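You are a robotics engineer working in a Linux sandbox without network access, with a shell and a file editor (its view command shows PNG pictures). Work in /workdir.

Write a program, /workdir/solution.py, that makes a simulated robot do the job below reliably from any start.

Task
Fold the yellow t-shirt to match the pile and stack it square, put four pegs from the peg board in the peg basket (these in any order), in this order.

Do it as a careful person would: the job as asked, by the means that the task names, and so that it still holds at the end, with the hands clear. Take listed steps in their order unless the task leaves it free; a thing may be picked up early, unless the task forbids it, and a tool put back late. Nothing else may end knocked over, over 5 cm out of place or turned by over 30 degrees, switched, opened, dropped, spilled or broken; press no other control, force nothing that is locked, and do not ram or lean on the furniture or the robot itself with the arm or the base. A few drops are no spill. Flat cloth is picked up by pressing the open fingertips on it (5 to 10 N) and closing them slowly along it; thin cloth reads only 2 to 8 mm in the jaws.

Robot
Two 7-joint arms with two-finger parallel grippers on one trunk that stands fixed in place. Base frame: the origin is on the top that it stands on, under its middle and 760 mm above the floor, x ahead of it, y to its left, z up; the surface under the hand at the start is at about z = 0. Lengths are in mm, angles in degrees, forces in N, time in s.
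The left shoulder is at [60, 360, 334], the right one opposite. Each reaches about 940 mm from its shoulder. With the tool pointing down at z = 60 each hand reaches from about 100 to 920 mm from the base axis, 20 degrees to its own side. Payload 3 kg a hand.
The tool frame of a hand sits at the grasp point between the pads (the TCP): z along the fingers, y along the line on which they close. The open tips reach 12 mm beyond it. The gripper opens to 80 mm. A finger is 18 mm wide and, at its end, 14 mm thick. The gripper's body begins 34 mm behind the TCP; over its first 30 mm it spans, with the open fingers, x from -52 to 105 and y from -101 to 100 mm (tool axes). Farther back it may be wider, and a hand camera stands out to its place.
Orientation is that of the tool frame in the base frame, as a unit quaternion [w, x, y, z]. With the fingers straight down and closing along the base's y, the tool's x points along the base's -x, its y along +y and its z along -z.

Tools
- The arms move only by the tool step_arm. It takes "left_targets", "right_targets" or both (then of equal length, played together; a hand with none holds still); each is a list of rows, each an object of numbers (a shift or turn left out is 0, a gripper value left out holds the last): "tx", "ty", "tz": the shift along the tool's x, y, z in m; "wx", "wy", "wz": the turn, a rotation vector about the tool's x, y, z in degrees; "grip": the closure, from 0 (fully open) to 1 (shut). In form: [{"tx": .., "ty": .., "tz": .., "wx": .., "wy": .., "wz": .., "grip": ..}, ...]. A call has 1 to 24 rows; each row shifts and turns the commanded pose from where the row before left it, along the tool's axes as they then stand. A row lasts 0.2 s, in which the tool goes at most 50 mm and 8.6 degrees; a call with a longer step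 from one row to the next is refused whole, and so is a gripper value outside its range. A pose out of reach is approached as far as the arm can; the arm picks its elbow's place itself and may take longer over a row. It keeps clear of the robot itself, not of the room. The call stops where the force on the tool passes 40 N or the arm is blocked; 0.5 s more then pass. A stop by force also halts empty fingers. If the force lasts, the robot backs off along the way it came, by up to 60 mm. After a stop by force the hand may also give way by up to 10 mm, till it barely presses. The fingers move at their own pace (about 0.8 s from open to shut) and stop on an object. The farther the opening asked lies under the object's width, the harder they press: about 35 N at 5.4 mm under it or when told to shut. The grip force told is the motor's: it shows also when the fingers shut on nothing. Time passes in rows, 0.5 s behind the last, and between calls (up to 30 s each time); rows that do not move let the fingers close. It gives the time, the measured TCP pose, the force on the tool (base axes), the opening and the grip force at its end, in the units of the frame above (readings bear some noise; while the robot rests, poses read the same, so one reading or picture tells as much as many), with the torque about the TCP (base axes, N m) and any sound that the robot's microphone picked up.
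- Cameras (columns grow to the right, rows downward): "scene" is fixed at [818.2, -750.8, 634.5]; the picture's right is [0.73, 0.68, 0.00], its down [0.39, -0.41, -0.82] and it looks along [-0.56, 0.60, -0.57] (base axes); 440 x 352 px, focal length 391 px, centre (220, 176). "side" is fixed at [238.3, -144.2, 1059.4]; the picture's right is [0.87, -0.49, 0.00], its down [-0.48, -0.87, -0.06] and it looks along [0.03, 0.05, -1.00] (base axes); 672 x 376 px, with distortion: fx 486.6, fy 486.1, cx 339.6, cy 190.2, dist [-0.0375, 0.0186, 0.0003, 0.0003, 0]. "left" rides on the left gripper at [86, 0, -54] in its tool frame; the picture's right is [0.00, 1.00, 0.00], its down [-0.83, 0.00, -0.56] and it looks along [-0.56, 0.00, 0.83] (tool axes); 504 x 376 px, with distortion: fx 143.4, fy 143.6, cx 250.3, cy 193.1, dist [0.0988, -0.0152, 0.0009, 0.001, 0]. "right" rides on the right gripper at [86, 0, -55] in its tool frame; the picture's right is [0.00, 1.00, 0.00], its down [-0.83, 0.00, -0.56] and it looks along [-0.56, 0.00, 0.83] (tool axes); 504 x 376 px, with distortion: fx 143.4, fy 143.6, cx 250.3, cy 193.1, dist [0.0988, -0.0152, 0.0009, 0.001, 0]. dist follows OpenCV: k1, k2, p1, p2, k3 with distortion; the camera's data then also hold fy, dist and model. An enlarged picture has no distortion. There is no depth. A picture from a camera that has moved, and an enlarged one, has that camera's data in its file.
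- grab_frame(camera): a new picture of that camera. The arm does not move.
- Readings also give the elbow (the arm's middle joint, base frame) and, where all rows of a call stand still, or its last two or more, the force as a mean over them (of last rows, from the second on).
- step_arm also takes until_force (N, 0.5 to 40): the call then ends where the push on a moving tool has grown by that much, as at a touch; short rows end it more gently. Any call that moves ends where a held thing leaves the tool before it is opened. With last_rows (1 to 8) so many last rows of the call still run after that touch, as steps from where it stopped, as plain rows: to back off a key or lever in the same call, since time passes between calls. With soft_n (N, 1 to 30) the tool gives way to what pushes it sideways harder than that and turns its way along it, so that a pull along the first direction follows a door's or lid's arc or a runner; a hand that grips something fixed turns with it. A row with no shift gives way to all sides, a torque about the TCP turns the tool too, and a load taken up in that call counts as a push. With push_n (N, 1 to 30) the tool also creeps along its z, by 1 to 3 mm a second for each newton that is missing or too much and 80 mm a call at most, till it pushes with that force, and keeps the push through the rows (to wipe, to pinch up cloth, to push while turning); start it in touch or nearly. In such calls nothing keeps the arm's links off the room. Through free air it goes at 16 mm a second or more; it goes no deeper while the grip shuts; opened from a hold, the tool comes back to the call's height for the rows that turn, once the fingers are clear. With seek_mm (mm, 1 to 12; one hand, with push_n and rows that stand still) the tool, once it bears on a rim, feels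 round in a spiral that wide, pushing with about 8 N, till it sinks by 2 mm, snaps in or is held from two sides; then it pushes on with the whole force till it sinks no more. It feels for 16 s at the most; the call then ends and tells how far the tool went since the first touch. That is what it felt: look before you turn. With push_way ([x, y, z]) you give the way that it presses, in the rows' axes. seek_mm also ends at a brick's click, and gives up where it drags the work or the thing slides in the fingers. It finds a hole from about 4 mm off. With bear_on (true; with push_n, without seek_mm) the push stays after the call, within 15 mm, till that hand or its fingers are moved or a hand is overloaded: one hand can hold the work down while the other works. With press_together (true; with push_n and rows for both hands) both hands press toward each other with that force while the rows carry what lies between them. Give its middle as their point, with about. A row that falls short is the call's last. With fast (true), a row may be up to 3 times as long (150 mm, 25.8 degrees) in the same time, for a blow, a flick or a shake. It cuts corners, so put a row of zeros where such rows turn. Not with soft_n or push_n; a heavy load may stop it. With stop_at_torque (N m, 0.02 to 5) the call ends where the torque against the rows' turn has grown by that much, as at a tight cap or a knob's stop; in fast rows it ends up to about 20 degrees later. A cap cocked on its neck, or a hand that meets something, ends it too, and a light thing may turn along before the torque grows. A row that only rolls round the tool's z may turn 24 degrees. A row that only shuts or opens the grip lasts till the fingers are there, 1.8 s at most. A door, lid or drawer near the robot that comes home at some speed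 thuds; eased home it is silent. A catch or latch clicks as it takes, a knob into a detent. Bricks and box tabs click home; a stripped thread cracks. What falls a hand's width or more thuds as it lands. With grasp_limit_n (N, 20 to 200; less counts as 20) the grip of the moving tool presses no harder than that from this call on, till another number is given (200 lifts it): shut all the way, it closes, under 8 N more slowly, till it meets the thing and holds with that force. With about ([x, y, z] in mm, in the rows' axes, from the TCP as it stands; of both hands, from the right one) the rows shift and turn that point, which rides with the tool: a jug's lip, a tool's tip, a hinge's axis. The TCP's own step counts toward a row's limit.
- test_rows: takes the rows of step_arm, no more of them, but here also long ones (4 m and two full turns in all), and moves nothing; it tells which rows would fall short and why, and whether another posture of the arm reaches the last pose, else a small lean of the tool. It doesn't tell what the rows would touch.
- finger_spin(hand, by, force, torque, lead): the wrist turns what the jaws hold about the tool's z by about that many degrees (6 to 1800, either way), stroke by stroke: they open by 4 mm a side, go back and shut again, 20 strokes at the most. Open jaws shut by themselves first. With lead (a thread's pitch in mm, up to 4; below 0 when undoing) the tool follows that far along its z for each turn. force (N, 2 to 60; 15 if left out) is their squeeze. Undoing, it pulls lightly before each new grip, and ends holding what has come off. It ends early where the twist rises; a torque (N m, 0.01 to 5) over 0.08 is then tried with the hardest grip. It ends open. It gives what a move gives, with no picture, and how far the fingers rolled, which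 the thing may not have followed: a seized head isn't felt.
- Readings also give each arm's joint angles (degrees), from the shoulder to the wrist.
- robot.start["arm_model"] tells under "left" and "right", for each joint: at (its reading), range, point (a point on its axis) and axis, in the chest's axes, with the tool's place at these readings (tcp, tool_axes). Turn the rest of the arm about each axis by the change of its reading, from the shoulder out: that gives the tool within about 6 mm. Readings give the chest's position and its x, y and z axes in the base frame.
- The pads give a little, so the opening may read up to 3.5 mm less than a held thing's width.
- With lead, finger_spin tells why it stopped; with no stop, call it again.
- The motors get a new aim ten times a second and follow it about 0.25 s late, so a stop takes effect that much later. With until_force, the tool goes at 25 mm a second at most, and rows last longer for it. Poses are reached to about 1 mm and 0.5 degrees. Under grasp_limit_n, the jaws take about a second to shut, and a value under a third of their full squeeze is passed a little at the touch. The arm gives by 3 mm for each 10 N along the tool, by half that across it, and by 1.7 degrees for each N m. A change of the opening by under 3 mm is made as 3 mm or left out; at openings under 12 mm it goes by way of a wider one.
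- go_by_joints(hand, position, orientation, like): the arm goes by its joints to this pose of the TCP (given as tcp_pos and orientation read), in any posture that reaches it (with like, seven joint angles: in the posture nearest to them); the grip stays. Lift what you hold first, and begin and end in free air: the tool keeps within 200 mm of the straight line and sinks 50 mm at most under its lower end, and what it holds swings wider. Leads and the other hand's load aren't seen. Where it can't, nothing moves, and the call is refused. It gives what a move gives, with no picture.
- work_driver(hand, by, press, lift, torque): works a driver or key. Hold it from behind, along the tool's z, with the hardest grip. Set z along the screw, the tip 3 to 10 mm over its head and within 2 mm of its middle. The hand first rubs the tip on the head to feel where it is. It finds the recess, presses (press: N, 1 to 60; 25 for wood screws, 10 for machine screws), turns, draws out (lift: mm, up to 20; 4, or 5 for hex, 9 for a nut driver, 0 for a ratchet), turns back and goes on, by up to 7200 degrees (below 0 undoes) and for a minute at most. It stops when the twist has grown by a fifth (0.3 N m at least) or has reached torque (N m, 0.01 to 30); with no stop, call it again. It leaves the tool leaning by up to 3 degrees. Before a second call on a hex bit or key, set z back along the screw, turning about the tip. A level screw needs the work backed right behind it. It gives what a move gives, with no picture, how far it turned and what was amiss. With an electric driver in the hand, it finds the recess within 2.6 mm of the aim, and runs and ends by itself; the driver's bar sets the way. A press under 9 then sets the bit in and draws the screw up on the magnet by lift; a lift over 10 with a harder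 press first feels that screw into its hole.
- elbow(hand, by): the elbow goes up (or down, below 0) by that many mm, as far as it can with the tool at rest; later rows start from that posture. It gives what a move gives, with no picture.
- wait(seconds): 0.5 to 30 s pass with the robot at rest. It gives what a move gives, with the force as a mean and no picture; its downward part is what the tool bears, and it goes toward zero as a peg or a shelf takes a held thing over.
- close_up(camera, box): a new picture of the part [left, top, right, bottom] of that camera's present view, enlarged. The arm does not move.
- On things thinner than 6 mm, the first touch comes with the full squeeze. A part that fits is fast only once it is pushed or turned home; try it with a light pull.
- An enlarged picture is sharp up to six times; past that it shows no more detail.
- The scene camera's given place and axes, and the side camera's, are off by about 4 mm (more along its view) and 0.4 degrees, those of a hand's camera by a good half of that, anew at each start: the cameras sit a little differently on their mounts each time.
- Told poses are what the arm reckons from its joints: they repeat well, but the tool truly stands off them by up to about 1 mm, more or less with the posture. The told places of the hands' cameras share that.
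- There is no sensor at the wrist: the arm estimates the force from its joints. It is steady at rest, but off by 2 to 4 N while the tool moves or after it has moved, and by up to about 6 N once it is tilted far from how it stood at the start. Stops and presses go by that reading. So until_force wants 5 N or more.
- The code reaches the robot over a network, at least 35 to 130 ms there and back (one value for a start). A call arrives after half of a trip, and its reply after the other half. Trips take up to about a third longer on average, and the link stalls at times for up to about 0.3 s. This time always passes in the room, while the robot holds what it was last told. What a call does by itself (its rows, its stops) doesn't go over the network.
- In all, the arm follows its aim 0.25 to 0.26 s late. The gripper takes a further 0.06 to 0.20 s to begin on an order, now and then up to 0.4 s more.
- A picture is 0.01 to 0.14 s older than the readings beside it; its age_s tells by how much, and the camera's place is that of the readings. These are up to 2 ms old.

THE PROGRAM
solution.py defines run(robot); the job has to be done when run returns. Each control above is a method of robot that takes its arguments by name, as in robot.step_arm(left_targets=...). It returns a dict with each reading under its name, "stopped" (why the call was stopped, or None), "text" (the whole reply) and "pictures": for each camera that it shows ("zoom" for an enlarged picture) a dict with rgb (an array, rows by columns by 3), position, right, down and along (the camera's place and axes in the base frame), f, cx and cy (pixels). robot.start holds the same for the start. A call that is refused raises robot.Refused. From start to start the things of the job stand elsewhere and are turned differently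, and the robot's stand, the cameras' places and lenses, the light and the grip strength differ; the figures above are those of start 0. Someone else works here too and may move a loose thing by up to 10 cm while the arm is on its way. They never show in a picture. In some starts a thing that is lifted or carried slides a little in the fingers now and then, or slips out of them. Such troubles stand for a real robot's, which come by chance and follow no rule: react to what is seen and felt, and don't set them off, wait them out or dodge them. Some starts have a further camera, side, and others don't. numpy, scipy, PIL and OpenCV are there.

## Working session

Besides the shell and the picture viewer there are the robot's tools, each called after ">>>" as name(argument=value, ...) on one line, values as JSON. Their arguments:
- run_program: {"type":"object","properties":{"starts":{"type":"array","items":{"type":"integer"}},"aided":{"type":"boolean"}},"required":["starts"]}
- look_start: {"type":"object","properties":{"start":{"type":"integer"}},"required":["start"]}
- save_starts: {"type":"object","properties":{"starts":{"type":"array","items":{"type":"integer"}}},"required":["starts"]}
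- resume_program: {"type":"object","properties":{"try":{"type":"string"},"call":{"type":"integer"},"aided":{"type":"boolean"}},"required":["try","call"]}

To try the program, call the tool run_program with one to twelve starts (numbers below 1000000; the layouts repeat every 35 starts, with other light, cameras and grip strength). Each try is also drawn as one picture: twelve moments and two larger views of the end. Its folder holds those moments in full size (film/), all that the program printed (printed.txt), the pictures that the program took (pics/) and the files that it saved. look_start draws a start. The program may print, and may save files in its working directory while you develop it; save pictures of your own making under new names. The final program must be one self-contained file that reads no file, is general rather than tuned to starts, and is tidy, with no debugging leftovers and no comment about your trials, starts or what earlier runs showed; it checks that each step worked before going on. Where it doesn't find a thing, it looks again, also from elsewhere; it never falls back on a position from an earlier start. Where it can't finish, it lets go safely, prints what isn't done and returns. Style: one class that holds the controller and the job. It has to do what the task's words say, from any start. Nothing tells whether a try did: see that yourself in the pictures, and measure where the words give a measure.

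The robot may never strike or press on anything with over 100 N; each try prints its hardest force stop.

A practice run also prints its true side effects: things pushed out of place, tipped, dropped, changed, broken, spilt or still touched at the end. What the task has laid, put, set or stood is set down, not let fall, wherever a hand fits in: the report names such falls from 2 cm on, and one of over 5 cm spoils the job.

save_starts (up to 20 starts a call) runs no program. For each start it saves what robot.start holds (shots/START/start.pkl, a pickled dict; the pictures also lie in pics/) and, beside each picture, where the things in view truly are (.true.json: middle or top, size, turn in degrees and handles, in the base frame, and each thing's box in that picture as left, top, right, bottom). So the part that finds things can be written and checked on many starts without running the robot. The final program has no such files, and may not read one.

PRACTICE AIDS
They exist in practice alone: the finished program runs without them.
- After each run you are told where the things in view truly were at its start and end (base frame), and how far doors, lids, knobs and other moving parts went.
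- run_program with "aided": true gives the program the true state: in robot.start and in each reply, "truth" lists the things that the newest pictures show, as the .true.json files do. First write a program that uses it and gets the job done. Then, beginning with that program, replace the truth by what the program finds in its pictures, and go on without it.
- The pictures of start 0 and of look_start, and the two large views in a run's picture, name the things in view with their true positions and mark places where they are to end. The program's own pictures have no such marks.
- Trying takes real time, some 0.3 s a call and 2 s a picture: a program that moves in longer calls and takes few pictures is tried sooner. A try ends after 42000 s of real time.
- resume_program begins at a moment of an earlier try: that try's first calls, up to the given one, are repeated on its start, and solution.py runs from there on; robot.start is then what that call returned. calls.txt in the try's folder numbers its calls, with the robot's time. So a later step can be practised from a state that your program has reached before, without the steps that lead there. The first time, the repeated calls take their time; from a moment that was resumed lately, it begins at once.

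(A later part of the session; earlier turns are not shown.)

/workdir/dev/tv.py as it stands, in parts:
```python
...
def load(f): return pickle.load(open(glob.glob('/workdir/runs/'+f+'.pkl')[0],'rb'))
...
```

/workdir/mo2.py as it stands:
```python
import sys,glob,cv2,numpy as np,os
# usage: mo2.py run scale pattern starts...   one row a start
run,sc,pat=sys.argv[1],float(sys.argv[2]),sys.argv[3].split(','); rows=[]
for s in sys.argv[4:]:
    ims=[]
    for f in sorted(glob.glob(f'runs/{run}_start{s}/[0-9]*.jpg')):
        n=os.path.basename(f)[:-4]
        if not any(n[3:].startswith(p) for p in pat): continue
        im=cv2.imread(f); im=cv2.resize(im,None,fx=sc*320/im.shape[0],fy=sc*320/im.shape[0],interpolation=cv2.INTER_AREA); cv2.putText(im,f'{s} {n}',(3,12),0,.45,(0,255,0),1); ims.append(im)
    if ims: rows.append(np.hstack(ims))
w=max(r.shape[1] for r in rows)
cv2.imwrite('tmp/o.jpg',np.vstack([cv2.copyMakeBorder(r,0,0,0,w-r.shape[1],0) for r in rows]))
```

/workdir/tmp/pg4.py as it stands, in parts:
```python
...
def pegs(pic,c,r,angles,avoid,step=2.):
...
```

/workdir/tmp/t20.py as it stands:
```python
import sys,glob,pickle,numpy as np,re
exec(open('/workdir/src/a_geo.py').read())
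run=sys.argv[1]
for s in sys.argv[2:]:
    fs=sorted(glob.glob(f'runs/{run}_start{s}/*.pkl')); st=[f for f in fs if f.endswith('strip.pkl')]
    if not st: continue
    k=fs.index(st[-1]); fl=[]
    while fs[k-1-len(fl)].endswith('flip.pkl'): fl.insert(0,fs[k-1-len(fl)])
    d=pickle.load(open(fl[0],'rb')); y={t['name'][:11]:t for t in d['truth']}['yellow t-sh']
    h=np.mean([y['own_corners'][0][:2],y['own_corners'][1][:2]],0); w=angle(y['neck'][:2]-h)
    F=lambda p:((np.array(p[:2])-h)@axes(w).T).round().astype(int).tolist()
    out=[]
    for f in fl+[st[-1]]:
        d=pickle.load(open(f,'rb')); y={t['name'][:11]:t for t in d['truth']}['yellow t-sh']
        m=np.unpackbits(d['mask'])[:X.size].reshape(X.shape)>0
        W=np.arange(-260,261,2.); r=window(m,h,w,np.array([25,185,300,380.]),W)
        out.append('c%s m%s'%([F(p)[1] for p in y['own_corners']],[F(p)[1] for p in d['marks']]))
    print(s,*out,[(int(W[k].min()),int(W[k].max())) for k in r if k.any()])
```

View /workdir/tmp/o.jpg

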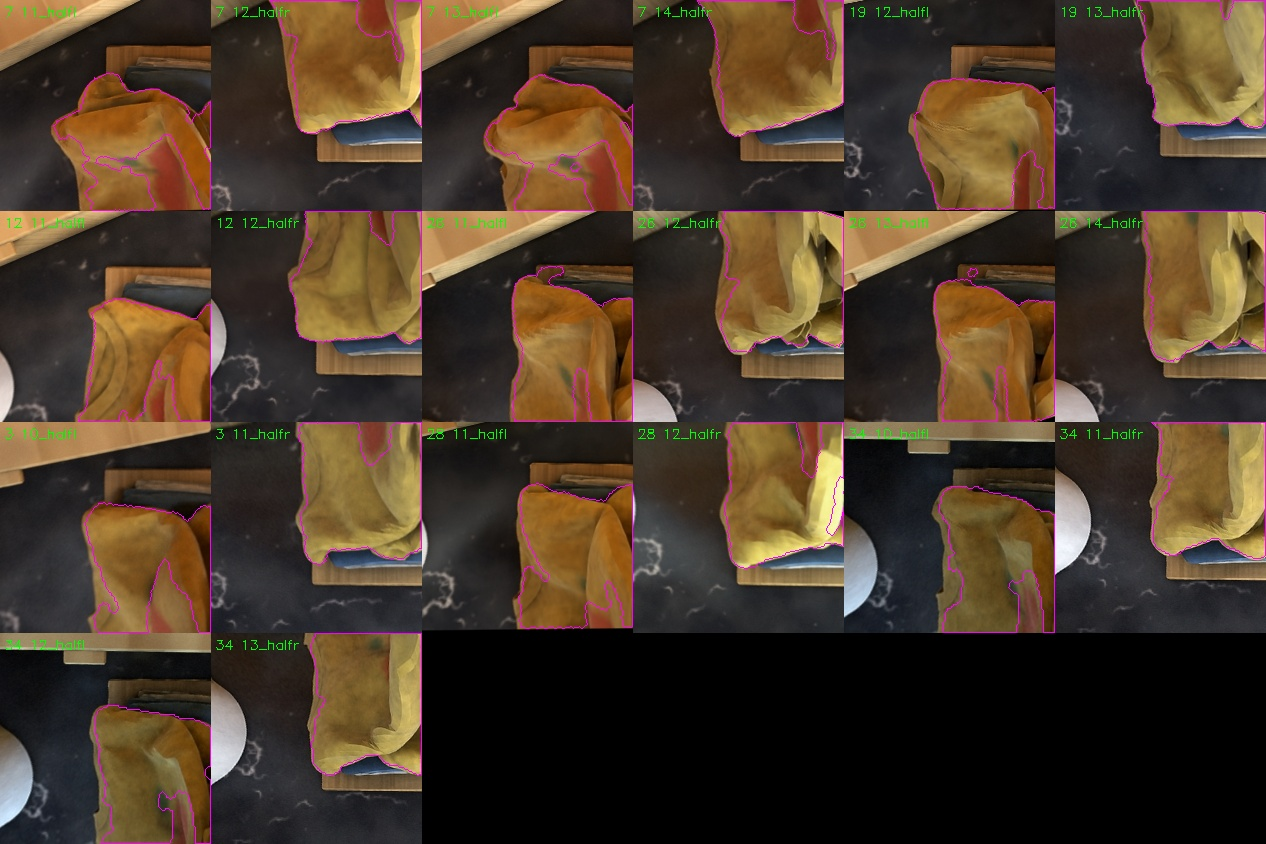

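```bash
cd /workdir; python3 tmp/t20.py 017 1 3 9 18 26 28 34 7 12 19; grep -h '    shape' runs/017_start{1,3,18,26,28,34,7,12,19}/log.txt | tr '\n' ';' | sed 's/    shape//g'; python3 mo2.py 017 0.62 hem,flip,strip,packet 1 12 7 18 26
```

```text
1 c[-160, 160, 157, -174] m[187, 152] c[-151, 5, 29, -172] m[-184, -139] c[-4, 4, 27, -56] m[] [(-82, 78), (-84, 78), (-86, 74), (-92, 70)]
3 c[-150, 150, 149, -233] m[177, 155] c[-135, 19, 42, -231] m[-219, -139] c[0, 27, 41, -35] m[] [(-76, 84), (-88, 82), (-90, 80), (-86, 72)]
9 c[-156, 156, 155, -163] m[179, 147] c[-156, 156, 155, -163] m[177, 153] c[-145, 37, 21, -160] m[-189, -140] c[10, 31, 18, -31] m[] [(-80, 88), (-96, 92), (-100, 92), (-94, 76)]
18 c[-157, 157, 179, -131] m[193, 148] c[-155, 1, 36, -131] m[-174, -153] c[-7, 2, 34, -42] m[] [(-86, 70), (-86, 70), (-84, 74), (-82, 74)]
26 c[-139, 139, 147, -182] m[171, 145] c[-132, 17, 21, -184] m[-192, -153] c[-27, 11, 19, -57] m[] [(-94, 76), (-88, 94), (-94, 98), (-98, 90)]
28 c[-145, 145, 143, -197] m[183, 162] c[-142, 24, 17, -194] m[-198, -133] c[1, 23, 11, -33] m[] [(-80, 88), (-90, 92), (-92, 92), (-92, 86)]
34 c[-158, 158, 234, -175] m[230, 153] c[-145, 4, 4, -174] m[-190, -131] c[5, -7, 5, -47] m[] [(-70, 78), (-74, 82), (-84, 80), (-88, 76)]
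7 c[-129, 129, 151, -191] m[152, 161] c[-123, 44, 105, -191] m[-203, -138] c[-20, 35, 104, -29] m[] [(-78, 84), (-86, 92), (-86, 102), (-84, 88)]
12 c[-155, 155, 176, -223] m[182, 147] c[-145, -10, 53, -222] m[-212, -148] c[-14, -8, 52, -55] m[] [(-90, 66), (-94, 72), (-96, 72), (-100, 70)]
19 c[-143, 143, 186, -228] m[199, 153] c[-134, 13, 83, -228] m[-220, -130] c[4, 11, 83, -25] m[] [(-74, 82), (-82, 86), (-86, 88), (-82, 80)]
 [396.0, -40.1] -7.3 [426.0, 162.1] out 3.1; [480.3, -47.0] -6.3 [224.8, 160.5] out 5.3; [386.5, -28.1] -11.8 [418.7, 168.9] out 5.2; [465.4, -47.9] -11.3 [219.2, 167.4] out 5.7; [407.6, -23.7] -7.7 [428.6, 160.8] out 1.82; [493.6, -37.0] -7.7 [229.5, 159.4] out 2.4; [409.4, -38.0] -9.6 [424.2, 158.9] out 1.76; [495.3, -51.5] -9.1 [241.0, 157.4] out 2.8; [391.2, 19.5] -10.0 [417.7, 183.5] out 9.7; [473.2, 6.2] -10.0 [219.7, 186.0] out 6.0; [388.3, -62.9] -10.0 [428.3, 178.6] out 6.2; [473.6, -78.6] -10.0 [218.8, 180.9] out 4.3; [395.6, 27.8] -4.0 [423.0, 158.3] out 7.8; [482.6, 23.8] -4.0 [212.4, 162.3] out 6.0; [395.9, -33.9] -8.2 [409.4, 176.7] out 17.7; [472.6, -36.5] -6.2 [220.1, 178.9] out 14.2; [391.9, -48.6] -9.7 [420.1, 165.0] out 5.0; [472.4, -62.6] -8.7 [216.0, 165.1] out 5.0; [380.2, -34.2] -11.9 [427.1, 167.4] out 7.9; [466.3, -47.1] -9.9 [215.5, 170.9] out 6.3;
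```

View /workdir/tmp/o.jpg

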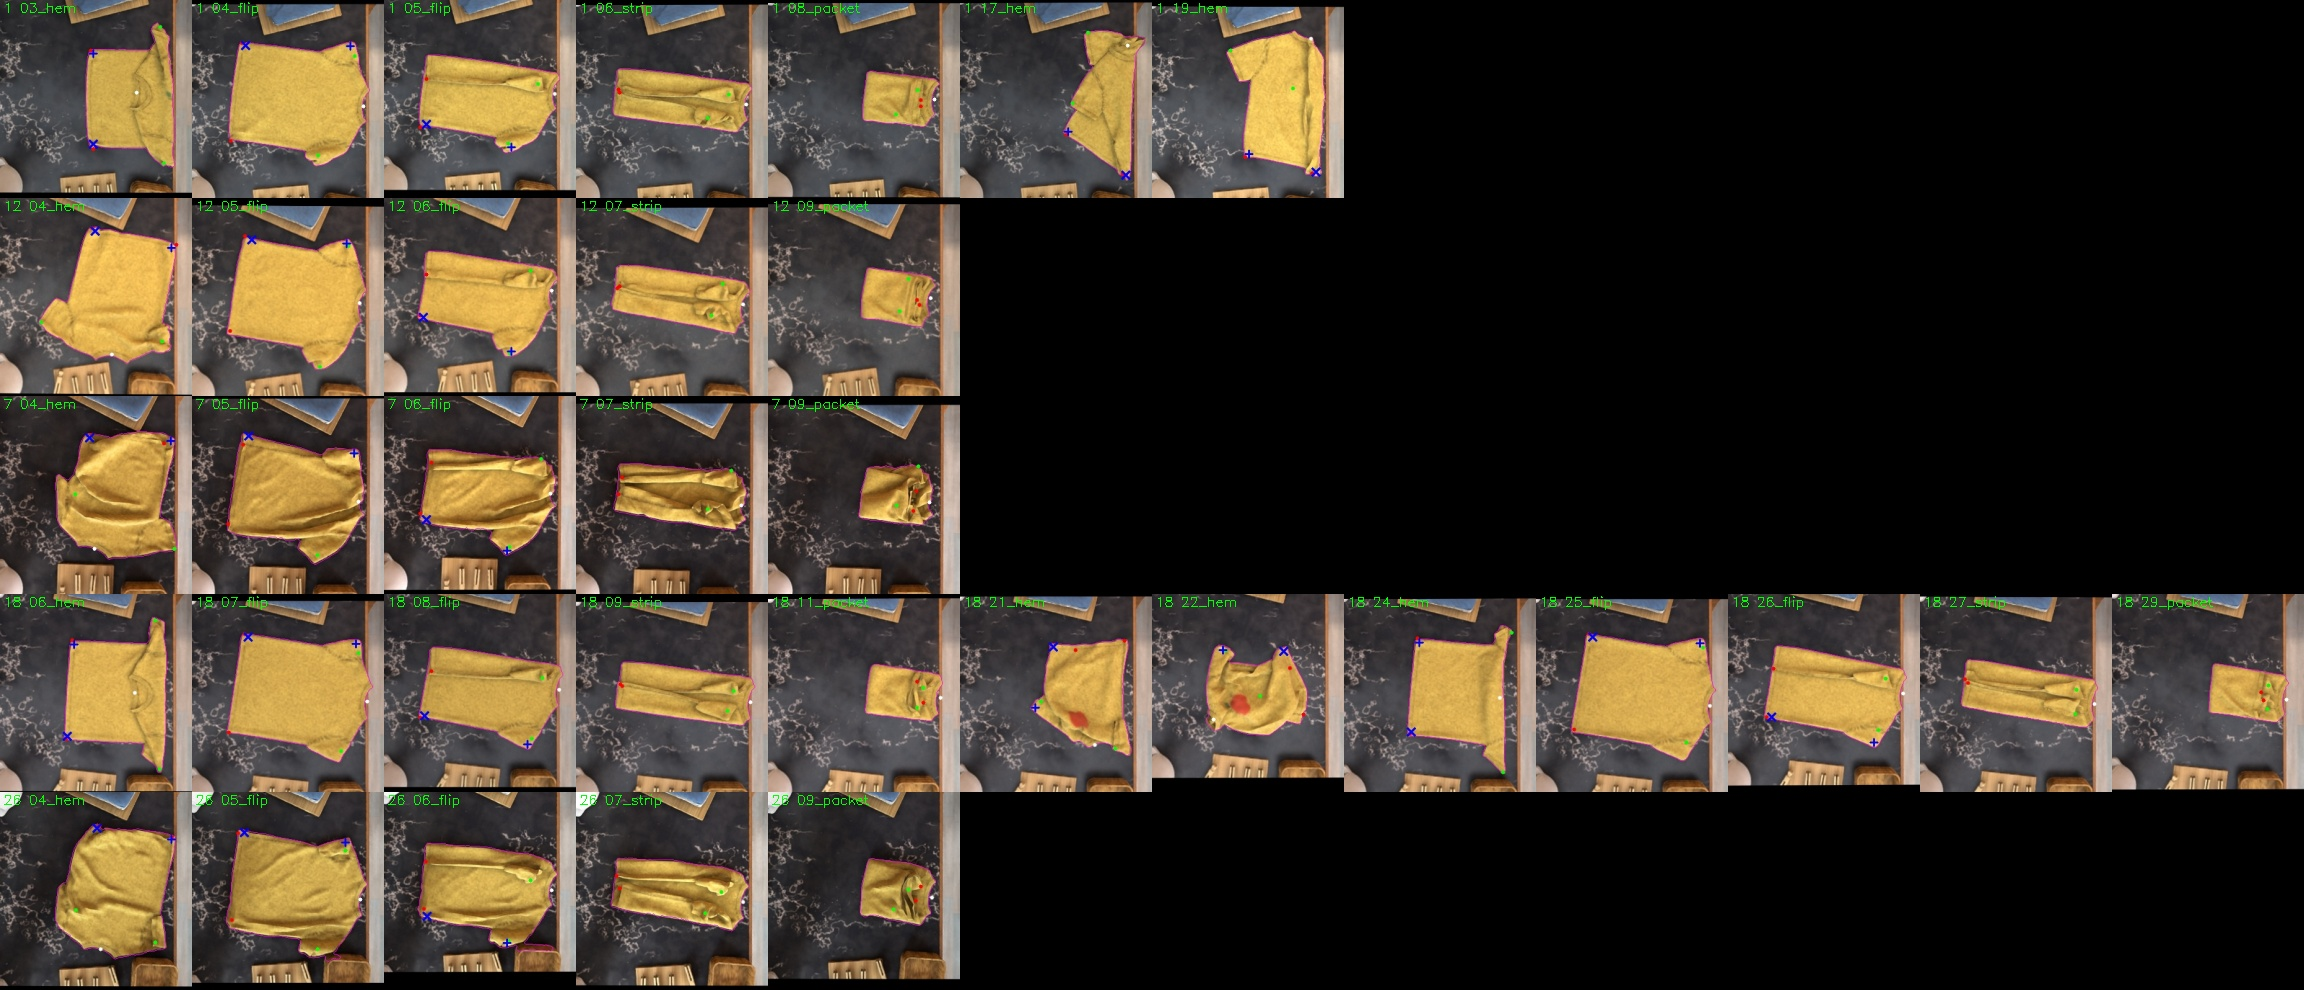

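```bash
cd /workdir; grep -A16 'keep 19_hem' runs/017_start1/log.txt | cut -c1-210; tail -4 runs/017_start1/joints.txt >/dev/null; awk '$1>296 && $1<312' runs/017_start1/joints.txt | head -8; echo; echo ==9; grep -B6 -A1 'TROUBLE' runs/017_start9/log.txt | cut -c1-210 | head -42
```

```text
    keep 19_hem [[576.0, -269.0, 8.0], [361.0, -216.0, 11.0], [311.0, 128.0, 4.0], [514.0, 6.0, 1.0]] [572.0, 166.0, 5.0] 0.71 34.0
    lay at 212.0 -10 -8
[3943|275.1] pinch 11 L 369 -204 138 (2 -1 2) F 0 0 0 w30.0 g0 j-38/135 R 589 -263 139 (-0 -0 1) F -0 1 2 w29.5 g0 j20/-38
[3950|280.4] pinch joints left L 371 -205 140 (-0 -0 0) F 1 -0 -1 w30.0 g0 j29/-12
[3952|281.4] pinch 2 L 372 -206 72 (-0 0 -0) F 1 -2 -0 w30.0 g0 j36/-11 R 589 -263 72 (-0 -0 0) F 0 -0 2 w29.5 g0 j29/-31
[3962|284.2] pinch {'until_force': 5} 11 L 370 -205 22 (1 -0 0) F 2 -1 0 w30.0 g0 j43/-10 R 589 -264 23 (-0 0 -1) F 1 0 0 w29.5 g0 j35/-24
[4020|290.6] pinch {'push_n': 7} 5 L 373 -206 15 (-2 1 7) F 1 -1 8 w3.8 g8 j44/-10 R 590 -264 16 (-1 -0 6) F -0 2 7 w3.2 g33 j36/-23
[4031|291.8] hoist 10 L 379 -191 141 (205 242 344) F 2 0 -0 w3.5 g8 j29/-5 R 582 -277 177 (-29 106 308) F -0 1 0 w3.0 g33 j13/-42
    TROUBLE an arm fell short of its goal open_out>shake>lay_by_hem>hoist>go>play
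[4048|293.5] recover 12 L 377 -183 144 (83 235 -74) F 0 1 -1 w3.5 g8 j27/-5 R 573 -274 181 (-113 106 -111) F -0 -0 0 w3.0 g33 j28/-73
       stopped in row 2 (left hand): the arm was blocked (arm near the other arm); the commanded pose is now the measured one []
[4058|294.7] recover 1 L 377 -183 144 (0 0 1) F 0 1 -0 w35.5 g0 j27/-5 R 573 -274 181 (0 0 -0) F 0 0 1 w36.0 g0 j28/-73
    TROUBLE stopped in row 2 (left hand): the arm was blocked (arm near the other arm); the commanded pose is now the measured one fold_shirt>open_out>recover>go>play
[4062|295.5] recover 1 L 377 -183 144 (0 0 0) F 1 1 -0 w35.5 g0 j27/-5 R 573 -274 181 (0 0 0) F 0 0 1 w36.0 g0 j28/-73
    RESULT False
[4066|298.2] clear 10 L 340 -109 560 (0 -1 -0) F -1 -0 -1 w39.5 g0 j11/-3 R 400 -400 340 (-0 0 -0) F 0 1 0 w40.0 g0 j57/-133
[4074|304.1] clear joints right R 400 -400 340 (0 0 0) F 0 0 1 w40.0 g0 j-37/-1
298.2 [65.4, 11.6, -3.8, 67.7, -6.9, 113.4, -30.6] [116.4, 57.2, -133.0, 149.7, 38.8, 79.9, -121.5]
304.1 [65.4, 11.6, -3.8, 67.7, -6.9, 113.5, -30.4] [-5.5, -37.8, -1.3, 152.8, -0.6, 65.0, -86.3]
307.2 [41.4, -50.4, -40.9, 150.2, -31.6, 75.0, -58.4] [-1.1, -18.3, 22.1, 137.2, -13.1, 67.3, -64.3]
309.4 [40.6, -51.0, -40.9, 151.2, -32.1, 74.3, -58.1] [4.2, -48.8, 16.0, 159.9, -7.7, 73.0, -73.1]

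==9
    pair [160.0, -100.0] [142.0, 206.0] unlike 0.11 22.9 {'hem': [142.5, 61.1], 'way': 2.8, 'length': 428.7, 'width': 314.0, 'skew': 4, 'misfit': 1.47}
    look red 0.0 leaf 0.0 hem [[160.0, -100.0], [142.0, 206.0], 3.4, {'hem': [142.5, 61.1], 'way': 2.8, 'length': 428.7, 'width': 314.0, 'skew': 4, 'misfit': 1.47}]
    keep 09_flip [[168.0, -101.0, 16.0], [150.0, 210.0, 15.0], [501.0, 238.0, 13.0], [511.0, -81.0, 18.0]] [575.0, 88.0, 2.0] 0.92 27.0
[2674|179.8] pinch 11 L 486 262 141 (-0 -1 -1) F -1 -0 0 w30.3 g0 j2/-1 R 162 201 138 (-1 0 2) F -2 -1 0 w30.0 g0 j23/-32
[2676|180.9] pinch 2 L 487 261 141 (-1 -1 -69) F -1 0 -0 w30.3 g0 j2/-1 R 161 202 138 (-1 0 -66) F -2 -1 0 w30.0 g0 j23/-32
       stopped in row 1 (left hand): the arm was blocked (arm near the other arm); the commanded pose is now the measured one []
    TROUBLE stopped in row 1 (left hand): the arm was blocked (arm near the other arm); the commanded pose is now the measured one fold_side>pinch>go>play
[2679|182.5] fold_side 1 L 487 261 141 (0 0 0) F -1 0 -0 w30.3 g0 j2/-1 R 161 200 138 (0 1 0) F -2 -0 0 w30.0 g0 j23/-32
--
[3242|236.8] clear joints left L 340 28 560 (-0 1 0) F -0 0 -2 w39.6 g0 j-13/26
    shape [350.9, 68.3] 4.8 [419.0, 185.1] out 10.5
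    keep 12_strip [[155.0, 64.0, 14.0], [144.0, 84.0, 13.0], [502.0, 100.0, 18.0], [499.0, 51.0, 37.0]] [569.0, 88.0, 2.0] 0.53 43.0
    spots {'left': [[151.7, 124.2], -85.2], 'right': [[157.5, -7.8], 94.8]} sides [72.2, -59.8] ends [-211.9, -217.0] far 219.1 length 433.6
[3247|239.5] pinch 9 L 230 125 141 (2 -1 -1) F -2 4 -1 w42.6 g0 j-18/32 R 157 -10 139 (0 2 1) F -0 -1 1 w42.9 g0 j-9/24
[3252|241.6] pinch 5 L 172 124 75 (-20 1 -49) F -0 2 -2 w42.6 g0 j-4/41 R 158 -6 53 (-0 -2 -27) F -1 -0 -0 w42.9 g0 j20/47
    TROUBLE an arm fell short of its goal fold_shirt>fold_hem_up>take_near_end>pinch>go>play
[3254|242.6] recover 1 L 172 124 75 (0 -0 0) F -0 2 -2 w35.4 g0 j-4/41 R 158 -6 52 (0 0 1) F -0 -0 -0 w35.7 g0 j20/47
--
       stopped in row 12 (left hand): the force on the tool changed by as much as was asked; the commanded pose now lies on the row's line, as far along as the tool got []
[3644|397.9] take_peg 1 L 250 -322 23 (0 0 0) F -0 0 -0 w33.6 g0 j60/34
[3647|398.9] take_peg 1 L 250 -322 23 (-0 -0 0) F -2 1 -1 w15.6 g21 j60/34
[3650|399.9] take_peg 2 L 250 -322 74 (0 -0 -1) F -2 1 -1 w15.6 g21 j55/37
[3654|401.5] set_down 9 L 359 -168 84 (49 70 -44) F -0 1 -0 w0.0 g16 j39/39
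       stopped in row 5 (left hand): the held thing left the tool; the commanded pose is now the measured one []
    TROUBLE stopped in row 5 (left hand): the held thing left the tool; the commanded pose is now the measured one basket_pegs>set_down>go>play
[3655|402.7] drop_peg 1 L 359 -168 84 (0 0 0) F -0 2 0 w26.1 g0 j39/39
```

```bash
cd /workdir; cat > mo3.py <<'E'
import sys,glob,cv2,numpy as np,os
# usage: mo3.py run scale columns pattern starts...   wrapped
run,sc,n,pat=sys.argv[1],float(sys.argv[2]),int(sys.argv[3]),sys.argv[4].split(','); ims=[]
for s in sys.argv[5:]:
    for f in sorted(glob.glob(f'runs/{run}_start{s}/[0-9]*.jpg')):
        k=os.path.basename(f)[:-4]
        if not any(k.split('_')[1]==p for p in pat): continue
        im=cv2.resize(cv2.imread(f),(int(310*sc),int(320*sc)),interpolation=cv2.INTER_AREA); cv2.putText(im,f'{s} {k}',(3,12),0,.45,(0,255,0),1); ims.append(im)
while len(ims)%n: ims.append(np.zeros_like(ims[0]))
cv2.imwrite('tmp/o.jpg',np.vstack([np.hstack(ims[i:i+n]) for i in range(0,len(ims),n)]))
E
python3 mo3.py 017 0.72 7 spread,hem,flip,strip 5 21 9
```

```text
(no output)
```

View /workdir/tmp/o.jpg

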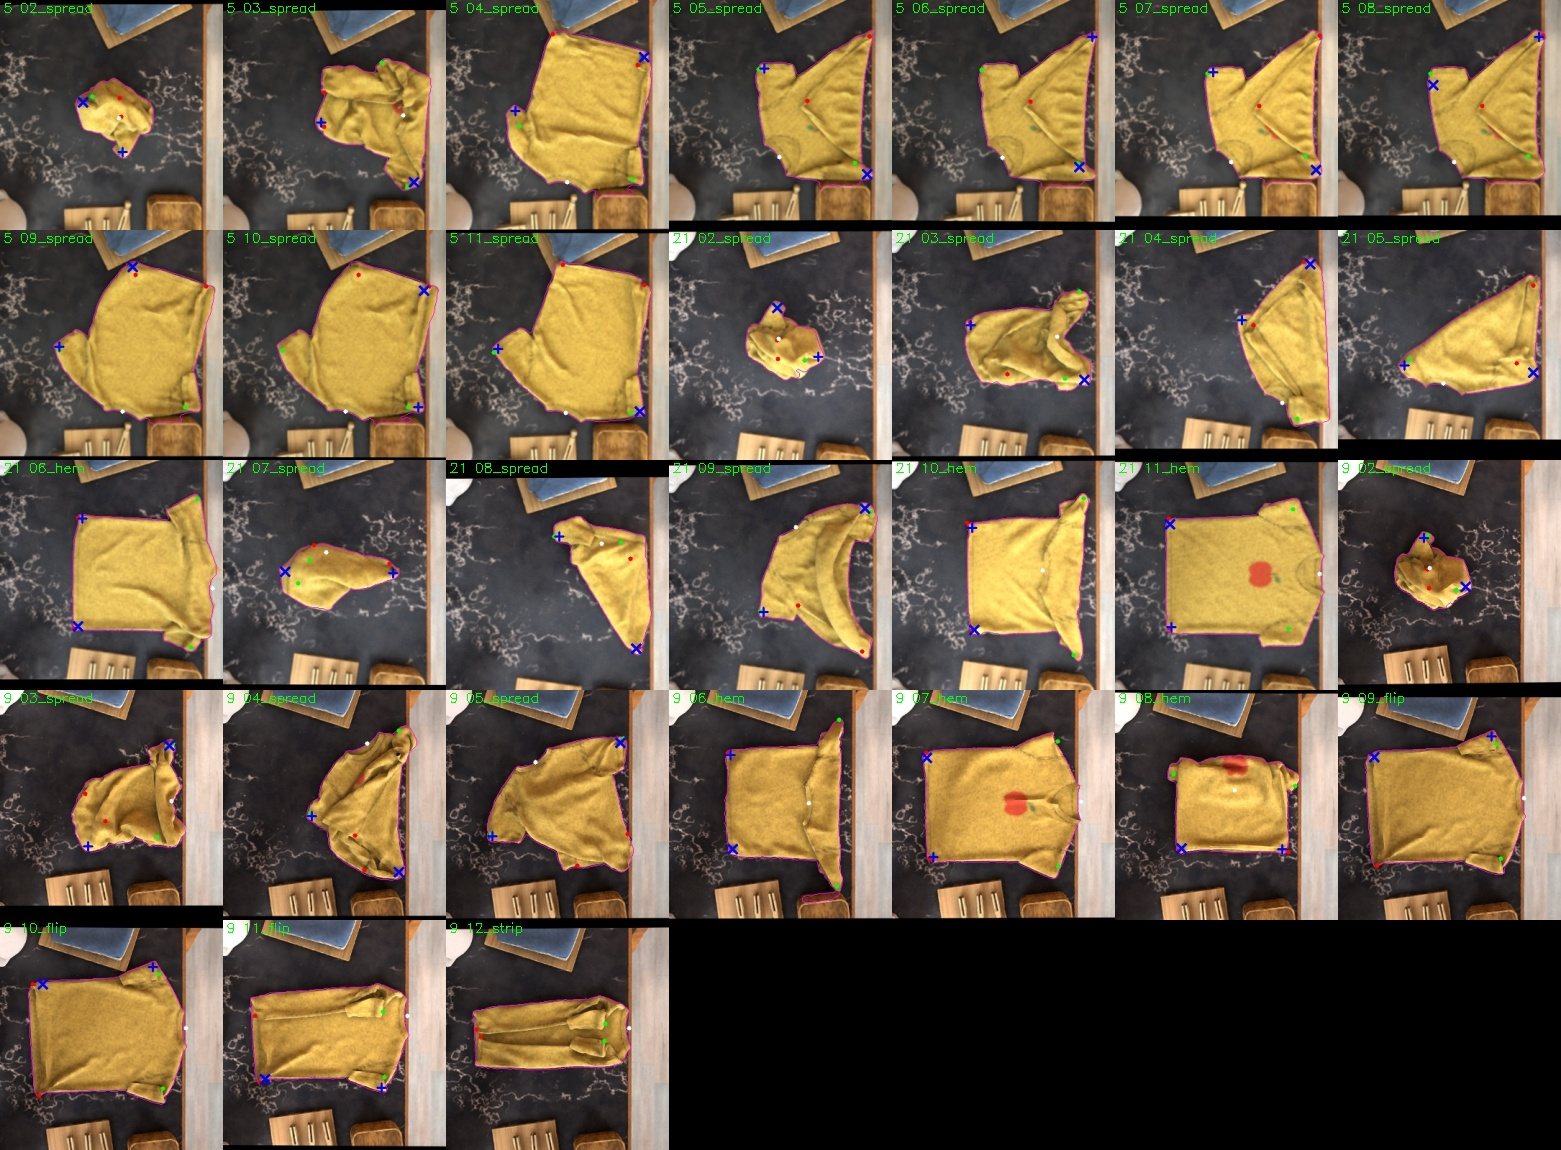

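```bash
cd /workdir; awk '$1>239 && $1<242' runs/017_start9/joints.txt;  awk '$1>179 && $1<181' runs/017_start9/joints.txt; echo ==9; grep -B3 -A1 -E 'stopped in row' runs/017_start9/log.txt | grep -v 'as was asked' | grep -B4 -A1 -iE 'passed|N;|force on the tool [^c]' | cut -c1-200 | head; echo ==21; grep -vE 'as was asked|pair|look red' runs/017_start21/log.txt | grep -B3 -A2 -E 'stopped in row|TROUBLE' | cut -c1-200 | head -40; echo ==5; grep -B2 'in the way' runs/017_start5/log.txt | grep -v stopped | cut -c1-150; grep -E '    basket ' runs/017_start5/log.txt | cut -c1-150; grep -iE 'force|stop' runs/017_start9/calls.txt | grep -v until | head -5
```

```text
239.5 [28.1, -18.2, 32.4, 167.4, 5.4, 40.9, -31.9] [57.7, -9.1, 24.7, 167.8, 42.5, 9.6, -53.5]
241.6 [26.9, -4.9, 41.2, 171.6, -1.8, 25.5, -16.3] [32.6, 20.4, 47.3, 163.4, 42.3, -15.2, -61.1]
179.8 [14.3, 2.1, -1.2, 149.5, -0.7, 28.5, -73.7] [111.3, 23.4, -32.8, 123.3, 32.8, 38.5, -92.1]
180.9 [14.2, 2.2, -1.1, 149.3, -0.7, 28.5, -73.7] [111.3, 23.2, -32.7, 123.5, 33.0, 38.1, -92.2]
==9
--
[1885|122.9] pinch 3 L 156 169 72 (-0 0 -0) F -1 1 1 w29.7 g0 j-5/46 R 174 -106 72 (-1 -0 0) F -1 0 1 w29.4 g0 j-5/74
[1905|125.7] pinch {'until_force': 5} 11 L 156 169 22 (0 0 0) F -2 -0 1 w29.7 g0 j12/36 R 173 -106 23 (0 -0 -1) F -1 0 -0 w29.4 g0 j16/15
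[2048|132.6] pinch {'push_n': 7} 5 L 154 170 17 (2 -1 4) F -2 0 2 w3.0 g10 j13/34 R 173 -105 15 (0 -1 7) F -1 0 4 w3.0 g21 j19/11
       stopped in row 5 (left hand): the force on the tool passed its limit at 49 N (the readings are from after the stop); the commanded pose is now the measured one []
[2149|137.2] hoist 11 L 251 99 484 (2 -0 1) F -2 2 -1 w3.0 g9 j-54/32 R 526 100 485 (1 -1 0) F -1 0 -2 w2.7 g21 j24/41
==21
[1249| 88.7] pinch 5 L 312 141 141 (1 -0 -1) F -2 -2 1 w29.6 g0 j-11/0 R 326 -158 140 (0 1 0) F 2 0 -1 w30.2 g0 j-13/32
[1268| 91.1] pinch 5 L 289 141 22 (-0 -0 0) F 1 0 2 w29.6 g0 j15/-4 R 277 -156 22 (-0 -1 -0) F -0 -1 -2 w30.2 g0 j16/22
[1293| 92.8] pinch {'push_n': 7} 5 L 289 141 19 (0 0 3) F -0 -1 0 w2.3 g12 j15/-5 R 278 -156 15 (-0 0 7) F 2 -2 2 w10.1 g0 j17/19
       stopped in row 5 (right hand): the force on the tool passed its limit at 58 N (the readings are from after the stop); the commanded pose is now the measured one []
    MISSED ['right']
[1311| 94.0] pinch 1 R 278 -156 16 (-0 -0 -0) F 0 -2 0 w38.0 g0 j17/19
[1336| 95.8] pinch {'push_n': 7} 5 R 278 -156 15 (-0 -0 0) F -1 -0 1 w33.9 g3 j17/18
       stopped in row 5 (right hand): the force on the tool passed its limit at 52 N (the readings are from after the stop); the commanded pose is now the measured one []
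[1386| 99.4] hoist 9 L 577 173 485 (1 1 -0) F -1 0 0 w2.3 g12 j-2/-7 R 580 -125 483 (-2 1 2) F 1 0 -2 w37.4 g0 j2/25
    TROUBLE the cloth has slipped open_out>shake>lay_by_hem>hoist>check_hold
[1474|104.2] trail 21 L 540 13 62 (0 2 -2) F -2 -0 -0 w2.3 g12 j32/6 R 400 -400 339 (-0 -0 1) F 0 -0 -1 w40.6 g0 j-38/4
[1506|105.6] trail 1 L 541 14 60 (-1 -2 2) F -2 -2 2 w36.2 g0 j32/6
--
[2977|211.4] hoist 10 L 244 73 483 (1 2 2) F -2 2 -1 w2.6 g37 j-47/29 R 535 76 480 (-1 -1 4) F 1 1 -2 w1.4 g37 j17/11
[3032|215.2] turn 12 L 244 -86 28 (1 1 0) F -0 2 2 w2.6 g37 j-34/142 R 535 -85 29 (1 -0 -1) F 0 -0 -0 w1.4 g38 j32/5
[3051|216.4] put_down 1 L 244 -86 28 (0 -0 -0) F 0 1 1 w29.6 g0 j-34/142 R 535 -85 29 (-0 -0 -0) F 0 -0 -1 w30.4 g0 j32/5
    TROUBLE the shirt does not come open fold_shirt>open_out
[3057|217.4] recover 1 L 244 -86 28 (-0 -0 -0) F -1 1 1 w35.7 g0 j-34/142 R 535 -85 29 (0 0 0) F 0 -1 -1 w36.5 g0 j32/5
    RESULT False
==5
[1186| 78.2] pinch {'until_force': 5} 11 L 323 31 62 (0 0 -40) F 1 2 -1 w36.0 g0 j15/13 R 611 -264 63 (-1 -0 -41) F -1 1 3 w36.5 g0 j28/0
    TROUBLE something is in the way of a hand open_out>shake>spread>hoist>pinch
--
[1637|110.9] pinch {'until_force': 5} 10 L 332 9 64 (-1 0 -42) F 2 2 0 w36.0 g0 j17/19 R 620 -264 64 (-1 1 -42) F 1 1 -0 w36.2 g0 j29/10
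    TROUBLE something is in the way of a hand open_out>shake>spread>hoist>pinch
--
[1954|142.4] pinch {'until_force': 5} 11 L 428 138 60 (1 0 -38) F 1 1 -0 w36.5 g0 j17/23 R 226 -83 62 (-1 -1 -40) F 1 0 -0 w36.0 g0 j6/26
    TROUBLE something is in the way of a hand open_out>shake>spread>hoist>pinch
--
[2404|180.7] pinch {'until_force': 5} 11 L 204 -70 63 (0 -0 -41) F 1 0 -1 w35.8 g0 j17/5 R 599 -245 63 (-0 -0 -41) F 1 1 1 w35.8 g0 j27/3
    TROUBLE something is in the way of a hand open_out>shake>spread>hoist>pinch
    basket [[532.9, -350.6], 92] {'centre': [534.0, -352.0, 25.0], 'size': [150.0, 130.0, 50.0], 'yaw': 89.0, 'tilt': 0, 'foot_top_z': [0.0, 50.0]}
    basket [[532.9, -352.6], 92] {'centre': [535.0, -352.0, 25.0], 'size': [150.0, 130.0, 50.0], 'yaw': 89.0, 'tilt': 0, 'foot_top_z': [0.0, 50.0]}
    basket [[530.9, -352.6], 92] {'centre': [533.0, -352.0, 25.0], 'size': [150.0, 130.0, 50.0], 'yaw': 90.0, 'tilt': 0, 'foot_top_z': [0.0, 50.0]}
    basket [[530.9, -352.6], 92] {'centre': [533.0, -352.0, 25.0], 'size': [150.0, 130.0, 50.0], 'yaw': 90.0, 'tilt': 0, 'foot_top_z': [0.0, 50.0]}
    basket [[530.9, -352.6], 92] {'centre': [533.0, -352.0, 25.0], 'size': [150.0, 130.0, 50.0], 'yaw': 90.0, 'tilt': 0, 'foot_top_z': [0.0, 50.0]}
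```

```bash
cd /workdir; echo ==34; grep -B7 -A12 'TROUBLE' runs/017_start34/log.txt | grep -v 'keep' | cut -c1-190; echo ==19;  grep -E 'set down|set_down|recheck' runs/017_start19/log.txt | grep -v keep | cut -c1-150; cat runs/017_start19/printed.txt | tail -3; ls runs/017_start19 | tail -8
```

```text
==34
[2959|294.6] take_peg 1 R 412 -41 135 (0 1 -0) F 1 1 -0 w33.6 g0 j10/-38
[2962|296.0] take_peg 4 R 413 -39 44 (-1 -1 0) F -0 -1 -1 w33.6 g0 j25/-25
[2969|299.1] take_peg {'until_force': 5} 13 R 412 -41 14 (-0 1 -0) F -1 -1 -0 w33.6 g0 j30/-21
[2971|300.1] take_peg 1 R 412 -41 14 (0 -0 -0) F -1 -0 0 w15.6 g33 j30/-21
[2975|301.0] take_peg 2 R 411 -41 64 (1 0 1) F 0 -1 -2 w15.6 g33 j22/-29
[2981|302.7] put_in_basket 11 R 464 -162 105 (73 -170 15) F -1 -1 -1 w0.0 g26 j17/-53
       stopped in row 6 (right hand): the held thing left the tool; the commanded pose is now the measured one []
    TROUBLE stopped in row 6 (right hand): the held thing left the tool; the commanded pose is now the measured one basket_pegs>put_in_basket>go>play
[2985|303.9] drop_peg 1 R 464 -162 105 (0 -0 0) F -1 -1 -1 w26.0 g0 j17/-53
[2990|306.4] clear 5 L 400 400 340 (-0 -0 -0) F 1 0 -1 w39.6 g0 j-37/3 R 496 -262 330 (1 -1 -0) F -0 -0 -1 w34.0 g0 j-22/-53
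    basket [[537.0, -334.4], 84] {'centre': [535.0, -333.0, 25.0], 'size': [150.0, 130.0, 50.0], 'yaw': 84.0, 'tilt': 0, 'foot_top_z': [0.0, 50.0]}
    pegs []
[3004|311.4] clear 2 L 400 399 340 (0 1 0) F 1 0 -0 w39.6 g0 j-37/3 R 360 -261 331 (0 1 -1) F 0 -0 -1 w34.0 g0 j-45/-35
    pegs []
[3022|317.3] clear 3 L 400 401 340 (-0 -1 0) F 1 1 -1 w39.6 g0 j-37/2 R 390 -62 330 (-0 2 0) F 0 0 0 w34.0 g0 j-10/-37
    pegs [[0.7799999713897705, [440.0, -106.0], 115]]
    plan 0.83 right [440.0, -106.0] 115.0 [0.0, 0.0] 34.0 True
==19
    recheck [[531.4, -367.9], 90] {'centre': [531.0, -368.0, 25.0], 'size': [150.0, 130.0, 50.0], 'yaw': 89.0, 'tilt': 0, 'foot_top_z': [0.0, 50.0]}
[3536|280.4] set_down 3 R 552 -367 66 (-1 -0 0) F -2 1 -0 w15.7 g20 j20/6
[3544|283.8] set_down {'until_force': 5} 13 R 552 -368 19 (-1 0 -4) F 1 1 -0 w15.7 g21 j28/4
    set down [552.3, -368.2, 18.7]
[3547|284.9] set_down 2 R 552 -368 20 (0 -0 0) F 1 0 -1 w25.7 g0 j28/4
[3548|285.9] set_down 2 R 552 -368 80 (-0 -1 -0) F 1 -2 -0 w25.7 g0 j18/7
    recheck [[531.4, -365.9], 90] {'centre': [532.0, -368.0, 25.0], 'size': [150.0, 130.0, 50.0], 'yaw': 89.0, 'tilt': 0, 'foot_top_z': [0.0, 50.0]}
[3601|307.6] set_down 3 R 512 -366 66 (-1 0 -0) F -0 -2 -3 w15.7 g21 j16/4
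[3605|309.0] set_down {'until_force': 5} 13 R 512 -366 57 (-1 -0 -42) F 1 0 -1 w15.7 g21 j18/3
    set down [512.0, -365.8, 57.1]
[3607|310.2] set_down 2 R 512 -366 58 (-0 0 0) F 1 0 -1 w25.7 g0 j17/3
[3609|311.3] set_down 3 R 512 -366 117 (0 -0 1) F -2 -2 -0 w25.7 g0 j7/5
[3657|333.6] set_down 10 L 401 -40 40 (-1 -0 -0) F -0 -0 -1 w15.7 g21 j31/26
[3664|336.0] set_down {'until_force': 5} 8 L 400 -41 13 (0 1 -3) F 1 -1 -0 w15.7 g21 j35/23
    set down [399.6, -40.6, 13.2]
[3666|337.2] set_down 2 L 400 -40 14 (0 -1 0) F 2 -1 -2 w25.7 g0 j35/23
[3667|338.1] set_down 2 L 399 -40 74 (1 0 -0) F 1 1 -3 w25.7 g0 j26/30
    recheck [[527.4, -367.9], 90] {'centre': [532.0, -368.0, 25.0], 'size': [150.0, 130.0, 50.0], 'yaw': 89.0, 'tilt': 0, 'foot_top_z': [0.0, 50.0]}
[3707|357.4] set_down 3 R 528 -348 66 (-0 0 -0) F -1 -0 -1 w15.7 g21 j18/2
[3715|359.9] set_down {'until_force': 5} 13 R 528 -348 35 (-0 -0 -20) F 1 1 2 w15.7 g21 j23/1
    set down [527.8, -347.8, 35.1]
[3718|361.1] set_down 2 R 528 -348 36 (0 0 0) F -0 0 0 w25.7 g0 j23/1
[3719|362.0] set_down 2 R 527 -348 96 (0 0 0) F -1 0 -0 w25.7 g0 j13/1
[3769|388.2] set_down 10 L 400 -40 40 (0 -0 0) F 1 0 -0 w15.7 g21 j32/27
[3776|390.7] set_down {'until_force': 5} 8 L 401 -40 13 (-1 0 -3) F 0 1 -1 w15.7 g21 j36/25
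    set down [400.6, -40.1, 13.0]
[3778|391.9] set_down 2 L 400 -40 14 (0 -0 0) F 1 1 -3 w25.7 g0 j36/25
[3780|393.0] set_down 3 L 401 -40 74 (-1 0 0) F 1 0 -2 w25.7 g0 j28/33
    recheck [[527.4, -367.9], 90] {'centre': [532.0, -368.0, 25.0], 'size': [150.0, 130.0, 50.0], 'yaw': 89.0, 'tilt': 0, 'foot_top_z': [0.0, 50.0]}
[3816|412.2] set_down 3 R 528 -389 65 (-0 1 1) F -0 0 -1 w15.7 g21 j18/-4
[3823|414.8] set_down {'until_force': 5} 13 R 527 -388 34 (1 0 -19) F -2 -0 -1 w15.7 g21 j23/-3
    set down [526.8, -388.3, 33.9]
[3825|415.9] set_down 2 R 527 -388 35 (0 0 0) F -1 0 -1 w25.7 g0 j23/-3
[3827|417.1] set_down 3 R 526 -388 94 (1 0 0) F -1 1 -2 w25.7 g0 j13/-4
pegs 4
calls.txt
film
film.png
joints.txt
log.txt
pics
printed.txt
solution.py
```

```bash
cd /workdir; grep -E '    (close|set down|plan) ' runs/017_start34/log.txt | cut -c1-170 | tail -14; python3 - <<'E'
import pickle,cv2,glob,numpy as np
d=pickle.load(open(glob.glob('/workdir/shots/*/start.pkl')[0],'rb'))
print([j['range'] for j in d['arm_model']['left']['joints']] if 'joints' in d['arm_model']['left'] else d['arm_model']['left'])
fs=sorted(glob.glob('/workdir/runs/017_start34/*recheck.jpg'))[-3:]+sorted(glob.glob('/workdir/runs/017_start34/*pegs.jpg'))[-1:]
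ims=[cv2.imread(f) for f in fs]; print(fs)
cv2.imwrite('/workdir/tmp/o.jpg',np.hstack([cv2.resize(i,(int(i.shape[1]*260/i.shape[0]),260)) for i in ims]))
E
grep -E '    (pegs|close|plan|set down|recheck|TROUBLE)' runs/017_start5/log.txt | cut -c1-150 | tail -22
```

```text
    close [[0.9900000095367432, [317.0, -351.4], 78]] [[315.0, -349.0, 18.0], 78.0]
    plan 14.1 right [319.9, -337.7] 78.0 [-8.8, 1.9] 34.0 True
    set down [531.5, -312.9, 63.3]
    plan 38.7 right [293.0, -422.4] -20.0 [-14.1, 5.1] 34.0 False
    close [[0.8999999761581421, [284.0, -424.4], 163]] [[287.0, -425.0, 8.0], 163.0]
    plan 40.2 right [284.0, -424.4] -17.0 [-19.1, 5.8] 34.0 False
    set down [400.1, -40.1, 25.4]
    plan 2.3 right [409.0, -38.0] 160.0 [0.0, 0.0] 34.0 True
    close [[1.0399999618530273, [412.0, -40.0], 163]] [[404.0, -41.0, 8.0], 163.0]
    plan 2.4 right [412.0, -40.0] 163.0 [0.0, 0.0] 34.0 True
    plan 0.83 right [440.0, -106.0] 115.0 [0.0, 0.0] 34.0 True
    close [[1.0299999713897705, [443.0, -108.0], 118]] [[437.0, -103.0, 8.0], 117.0]
    plan 0.93 right [443.0, -108.0] 118.0 [0.0, 0.0] 34.0 True
    set down [526.6, -354.3, 35.4]
{'at': [38.18, 29.37, 2.98, 80.31, -1.55, 70.35, 41.35], 'range': [[-164.0, 164.0], [-99.0, 99.0], [-164.0, 164.0], [6.0, 174.0], [-164.0, 164.0], [-33.0, 179.0], [-209.0, 119.0]], 'point': [[60.0, 360.0, 0.0], [60.0, 360.0, 0.0], [181.8, 264.2, 275.4], [235.6, 216.4, 235.0], [529.6, -38.9, 183.6], [529.6, -38.9, 183.6], [595.7, -96.9, 76.6]], 'axis': [[0.0, 0.0, -1.0], [0.6182, 0.786, 0.0], [-0.3855, 0.3032, -0.8715], [0.6529, 0.757, -0.0255], [-0.7076, 0.6216, 0.3361], [0.66, 0.7513, 0.0001], [-0.0002, 0.0, 1.0]], 'slides': [False, False, False, False, False, False, False], 'tcp': [595.8, -96.9, -23.4], 'tool_axes': [[-1.0, -0.0009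, -0.0002], [-0.0009, 1.0, 0.0], [0.0002, 0.0, -1.0]]}
['/workdir/runs/017_start34/23_recheck.jpg', '/workdir/runs/017_start34/26_recheck.jpg', '/workdir/runs/017_start34/34_recheck.jpg', '/workdir/runs/017_start34/35_pegs.jpg']
    plan 30.1 left [399.0, 402.0] -88.0 [0.0, 0.0] 34.0 False
    set down [400.9, 408.2, 25.7]
    plan 30.2 left [399.0, 409.0] -85.0 [0.0, 0.0] 34.0 False
    close [[0.8100000023841858, [396.0, 417.0], 89]] [[396.0, 416.0, 14.0], 89.0]
    plan 30.0 left [396.0, 417.0] -91.0 [0.0, 0.0] 34.0 False
    set down [400.8, 408.0, 34.9]
    plan 30.2 left [403.0, 400.0] -85.0 [0.0, 0.0] 34.0 False
    close [[0.7300000190734863, [399.0, 402.0], 89]] [[400.0, 405.0, 24.0], 89.0]
    plan 30.0 left [399.0, 402.0] -91.0 [0.0, 0.0] 34.0 False
    set down [400.0, 408.2, 25.5]
    plan 30.2 left [404.0, 406.0] -85.0 [0.0, 0.0] 34.0 False
    close [[0.8999999761581421, [397.0, 413.0], 86]] [[398.0, 412.0, 14.0], 86.0]
    plan 30.1 left [397.0, 413.0] -94.0 [0.0, 0.0] 34.0 False
    set down [399.8, 408.1, 34.1]
    plan 30.2 left [407.0, 401.0] -85.0 [0.0, 0.0] 34.0 False
    close [[0.27000001072883606, [382.0, 413.0], 83]] [[382.0, 412.0, 14.0], 85.0]
    TROUBLE the peg is not where it was seen basket_pegs>take_peg
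    pegs [[0.8299999833106995, [234.9, -382.6], 10]]
    plan 47.3 right [248.7, -380.2] 10.0 [-29.5, -5.2] 34.0 False
    close [[0.9800000190734863, [239.9, -379.6], 10]] [[242.0, -381.0, 18.0], -171.0]
    plan 42.7 right [239.9, -379.6] 10.0 [-29.5, -5.2] 34.0 False
    TROUBLE an arm fell short of its goal basket_pegs>set_down>go>play
```

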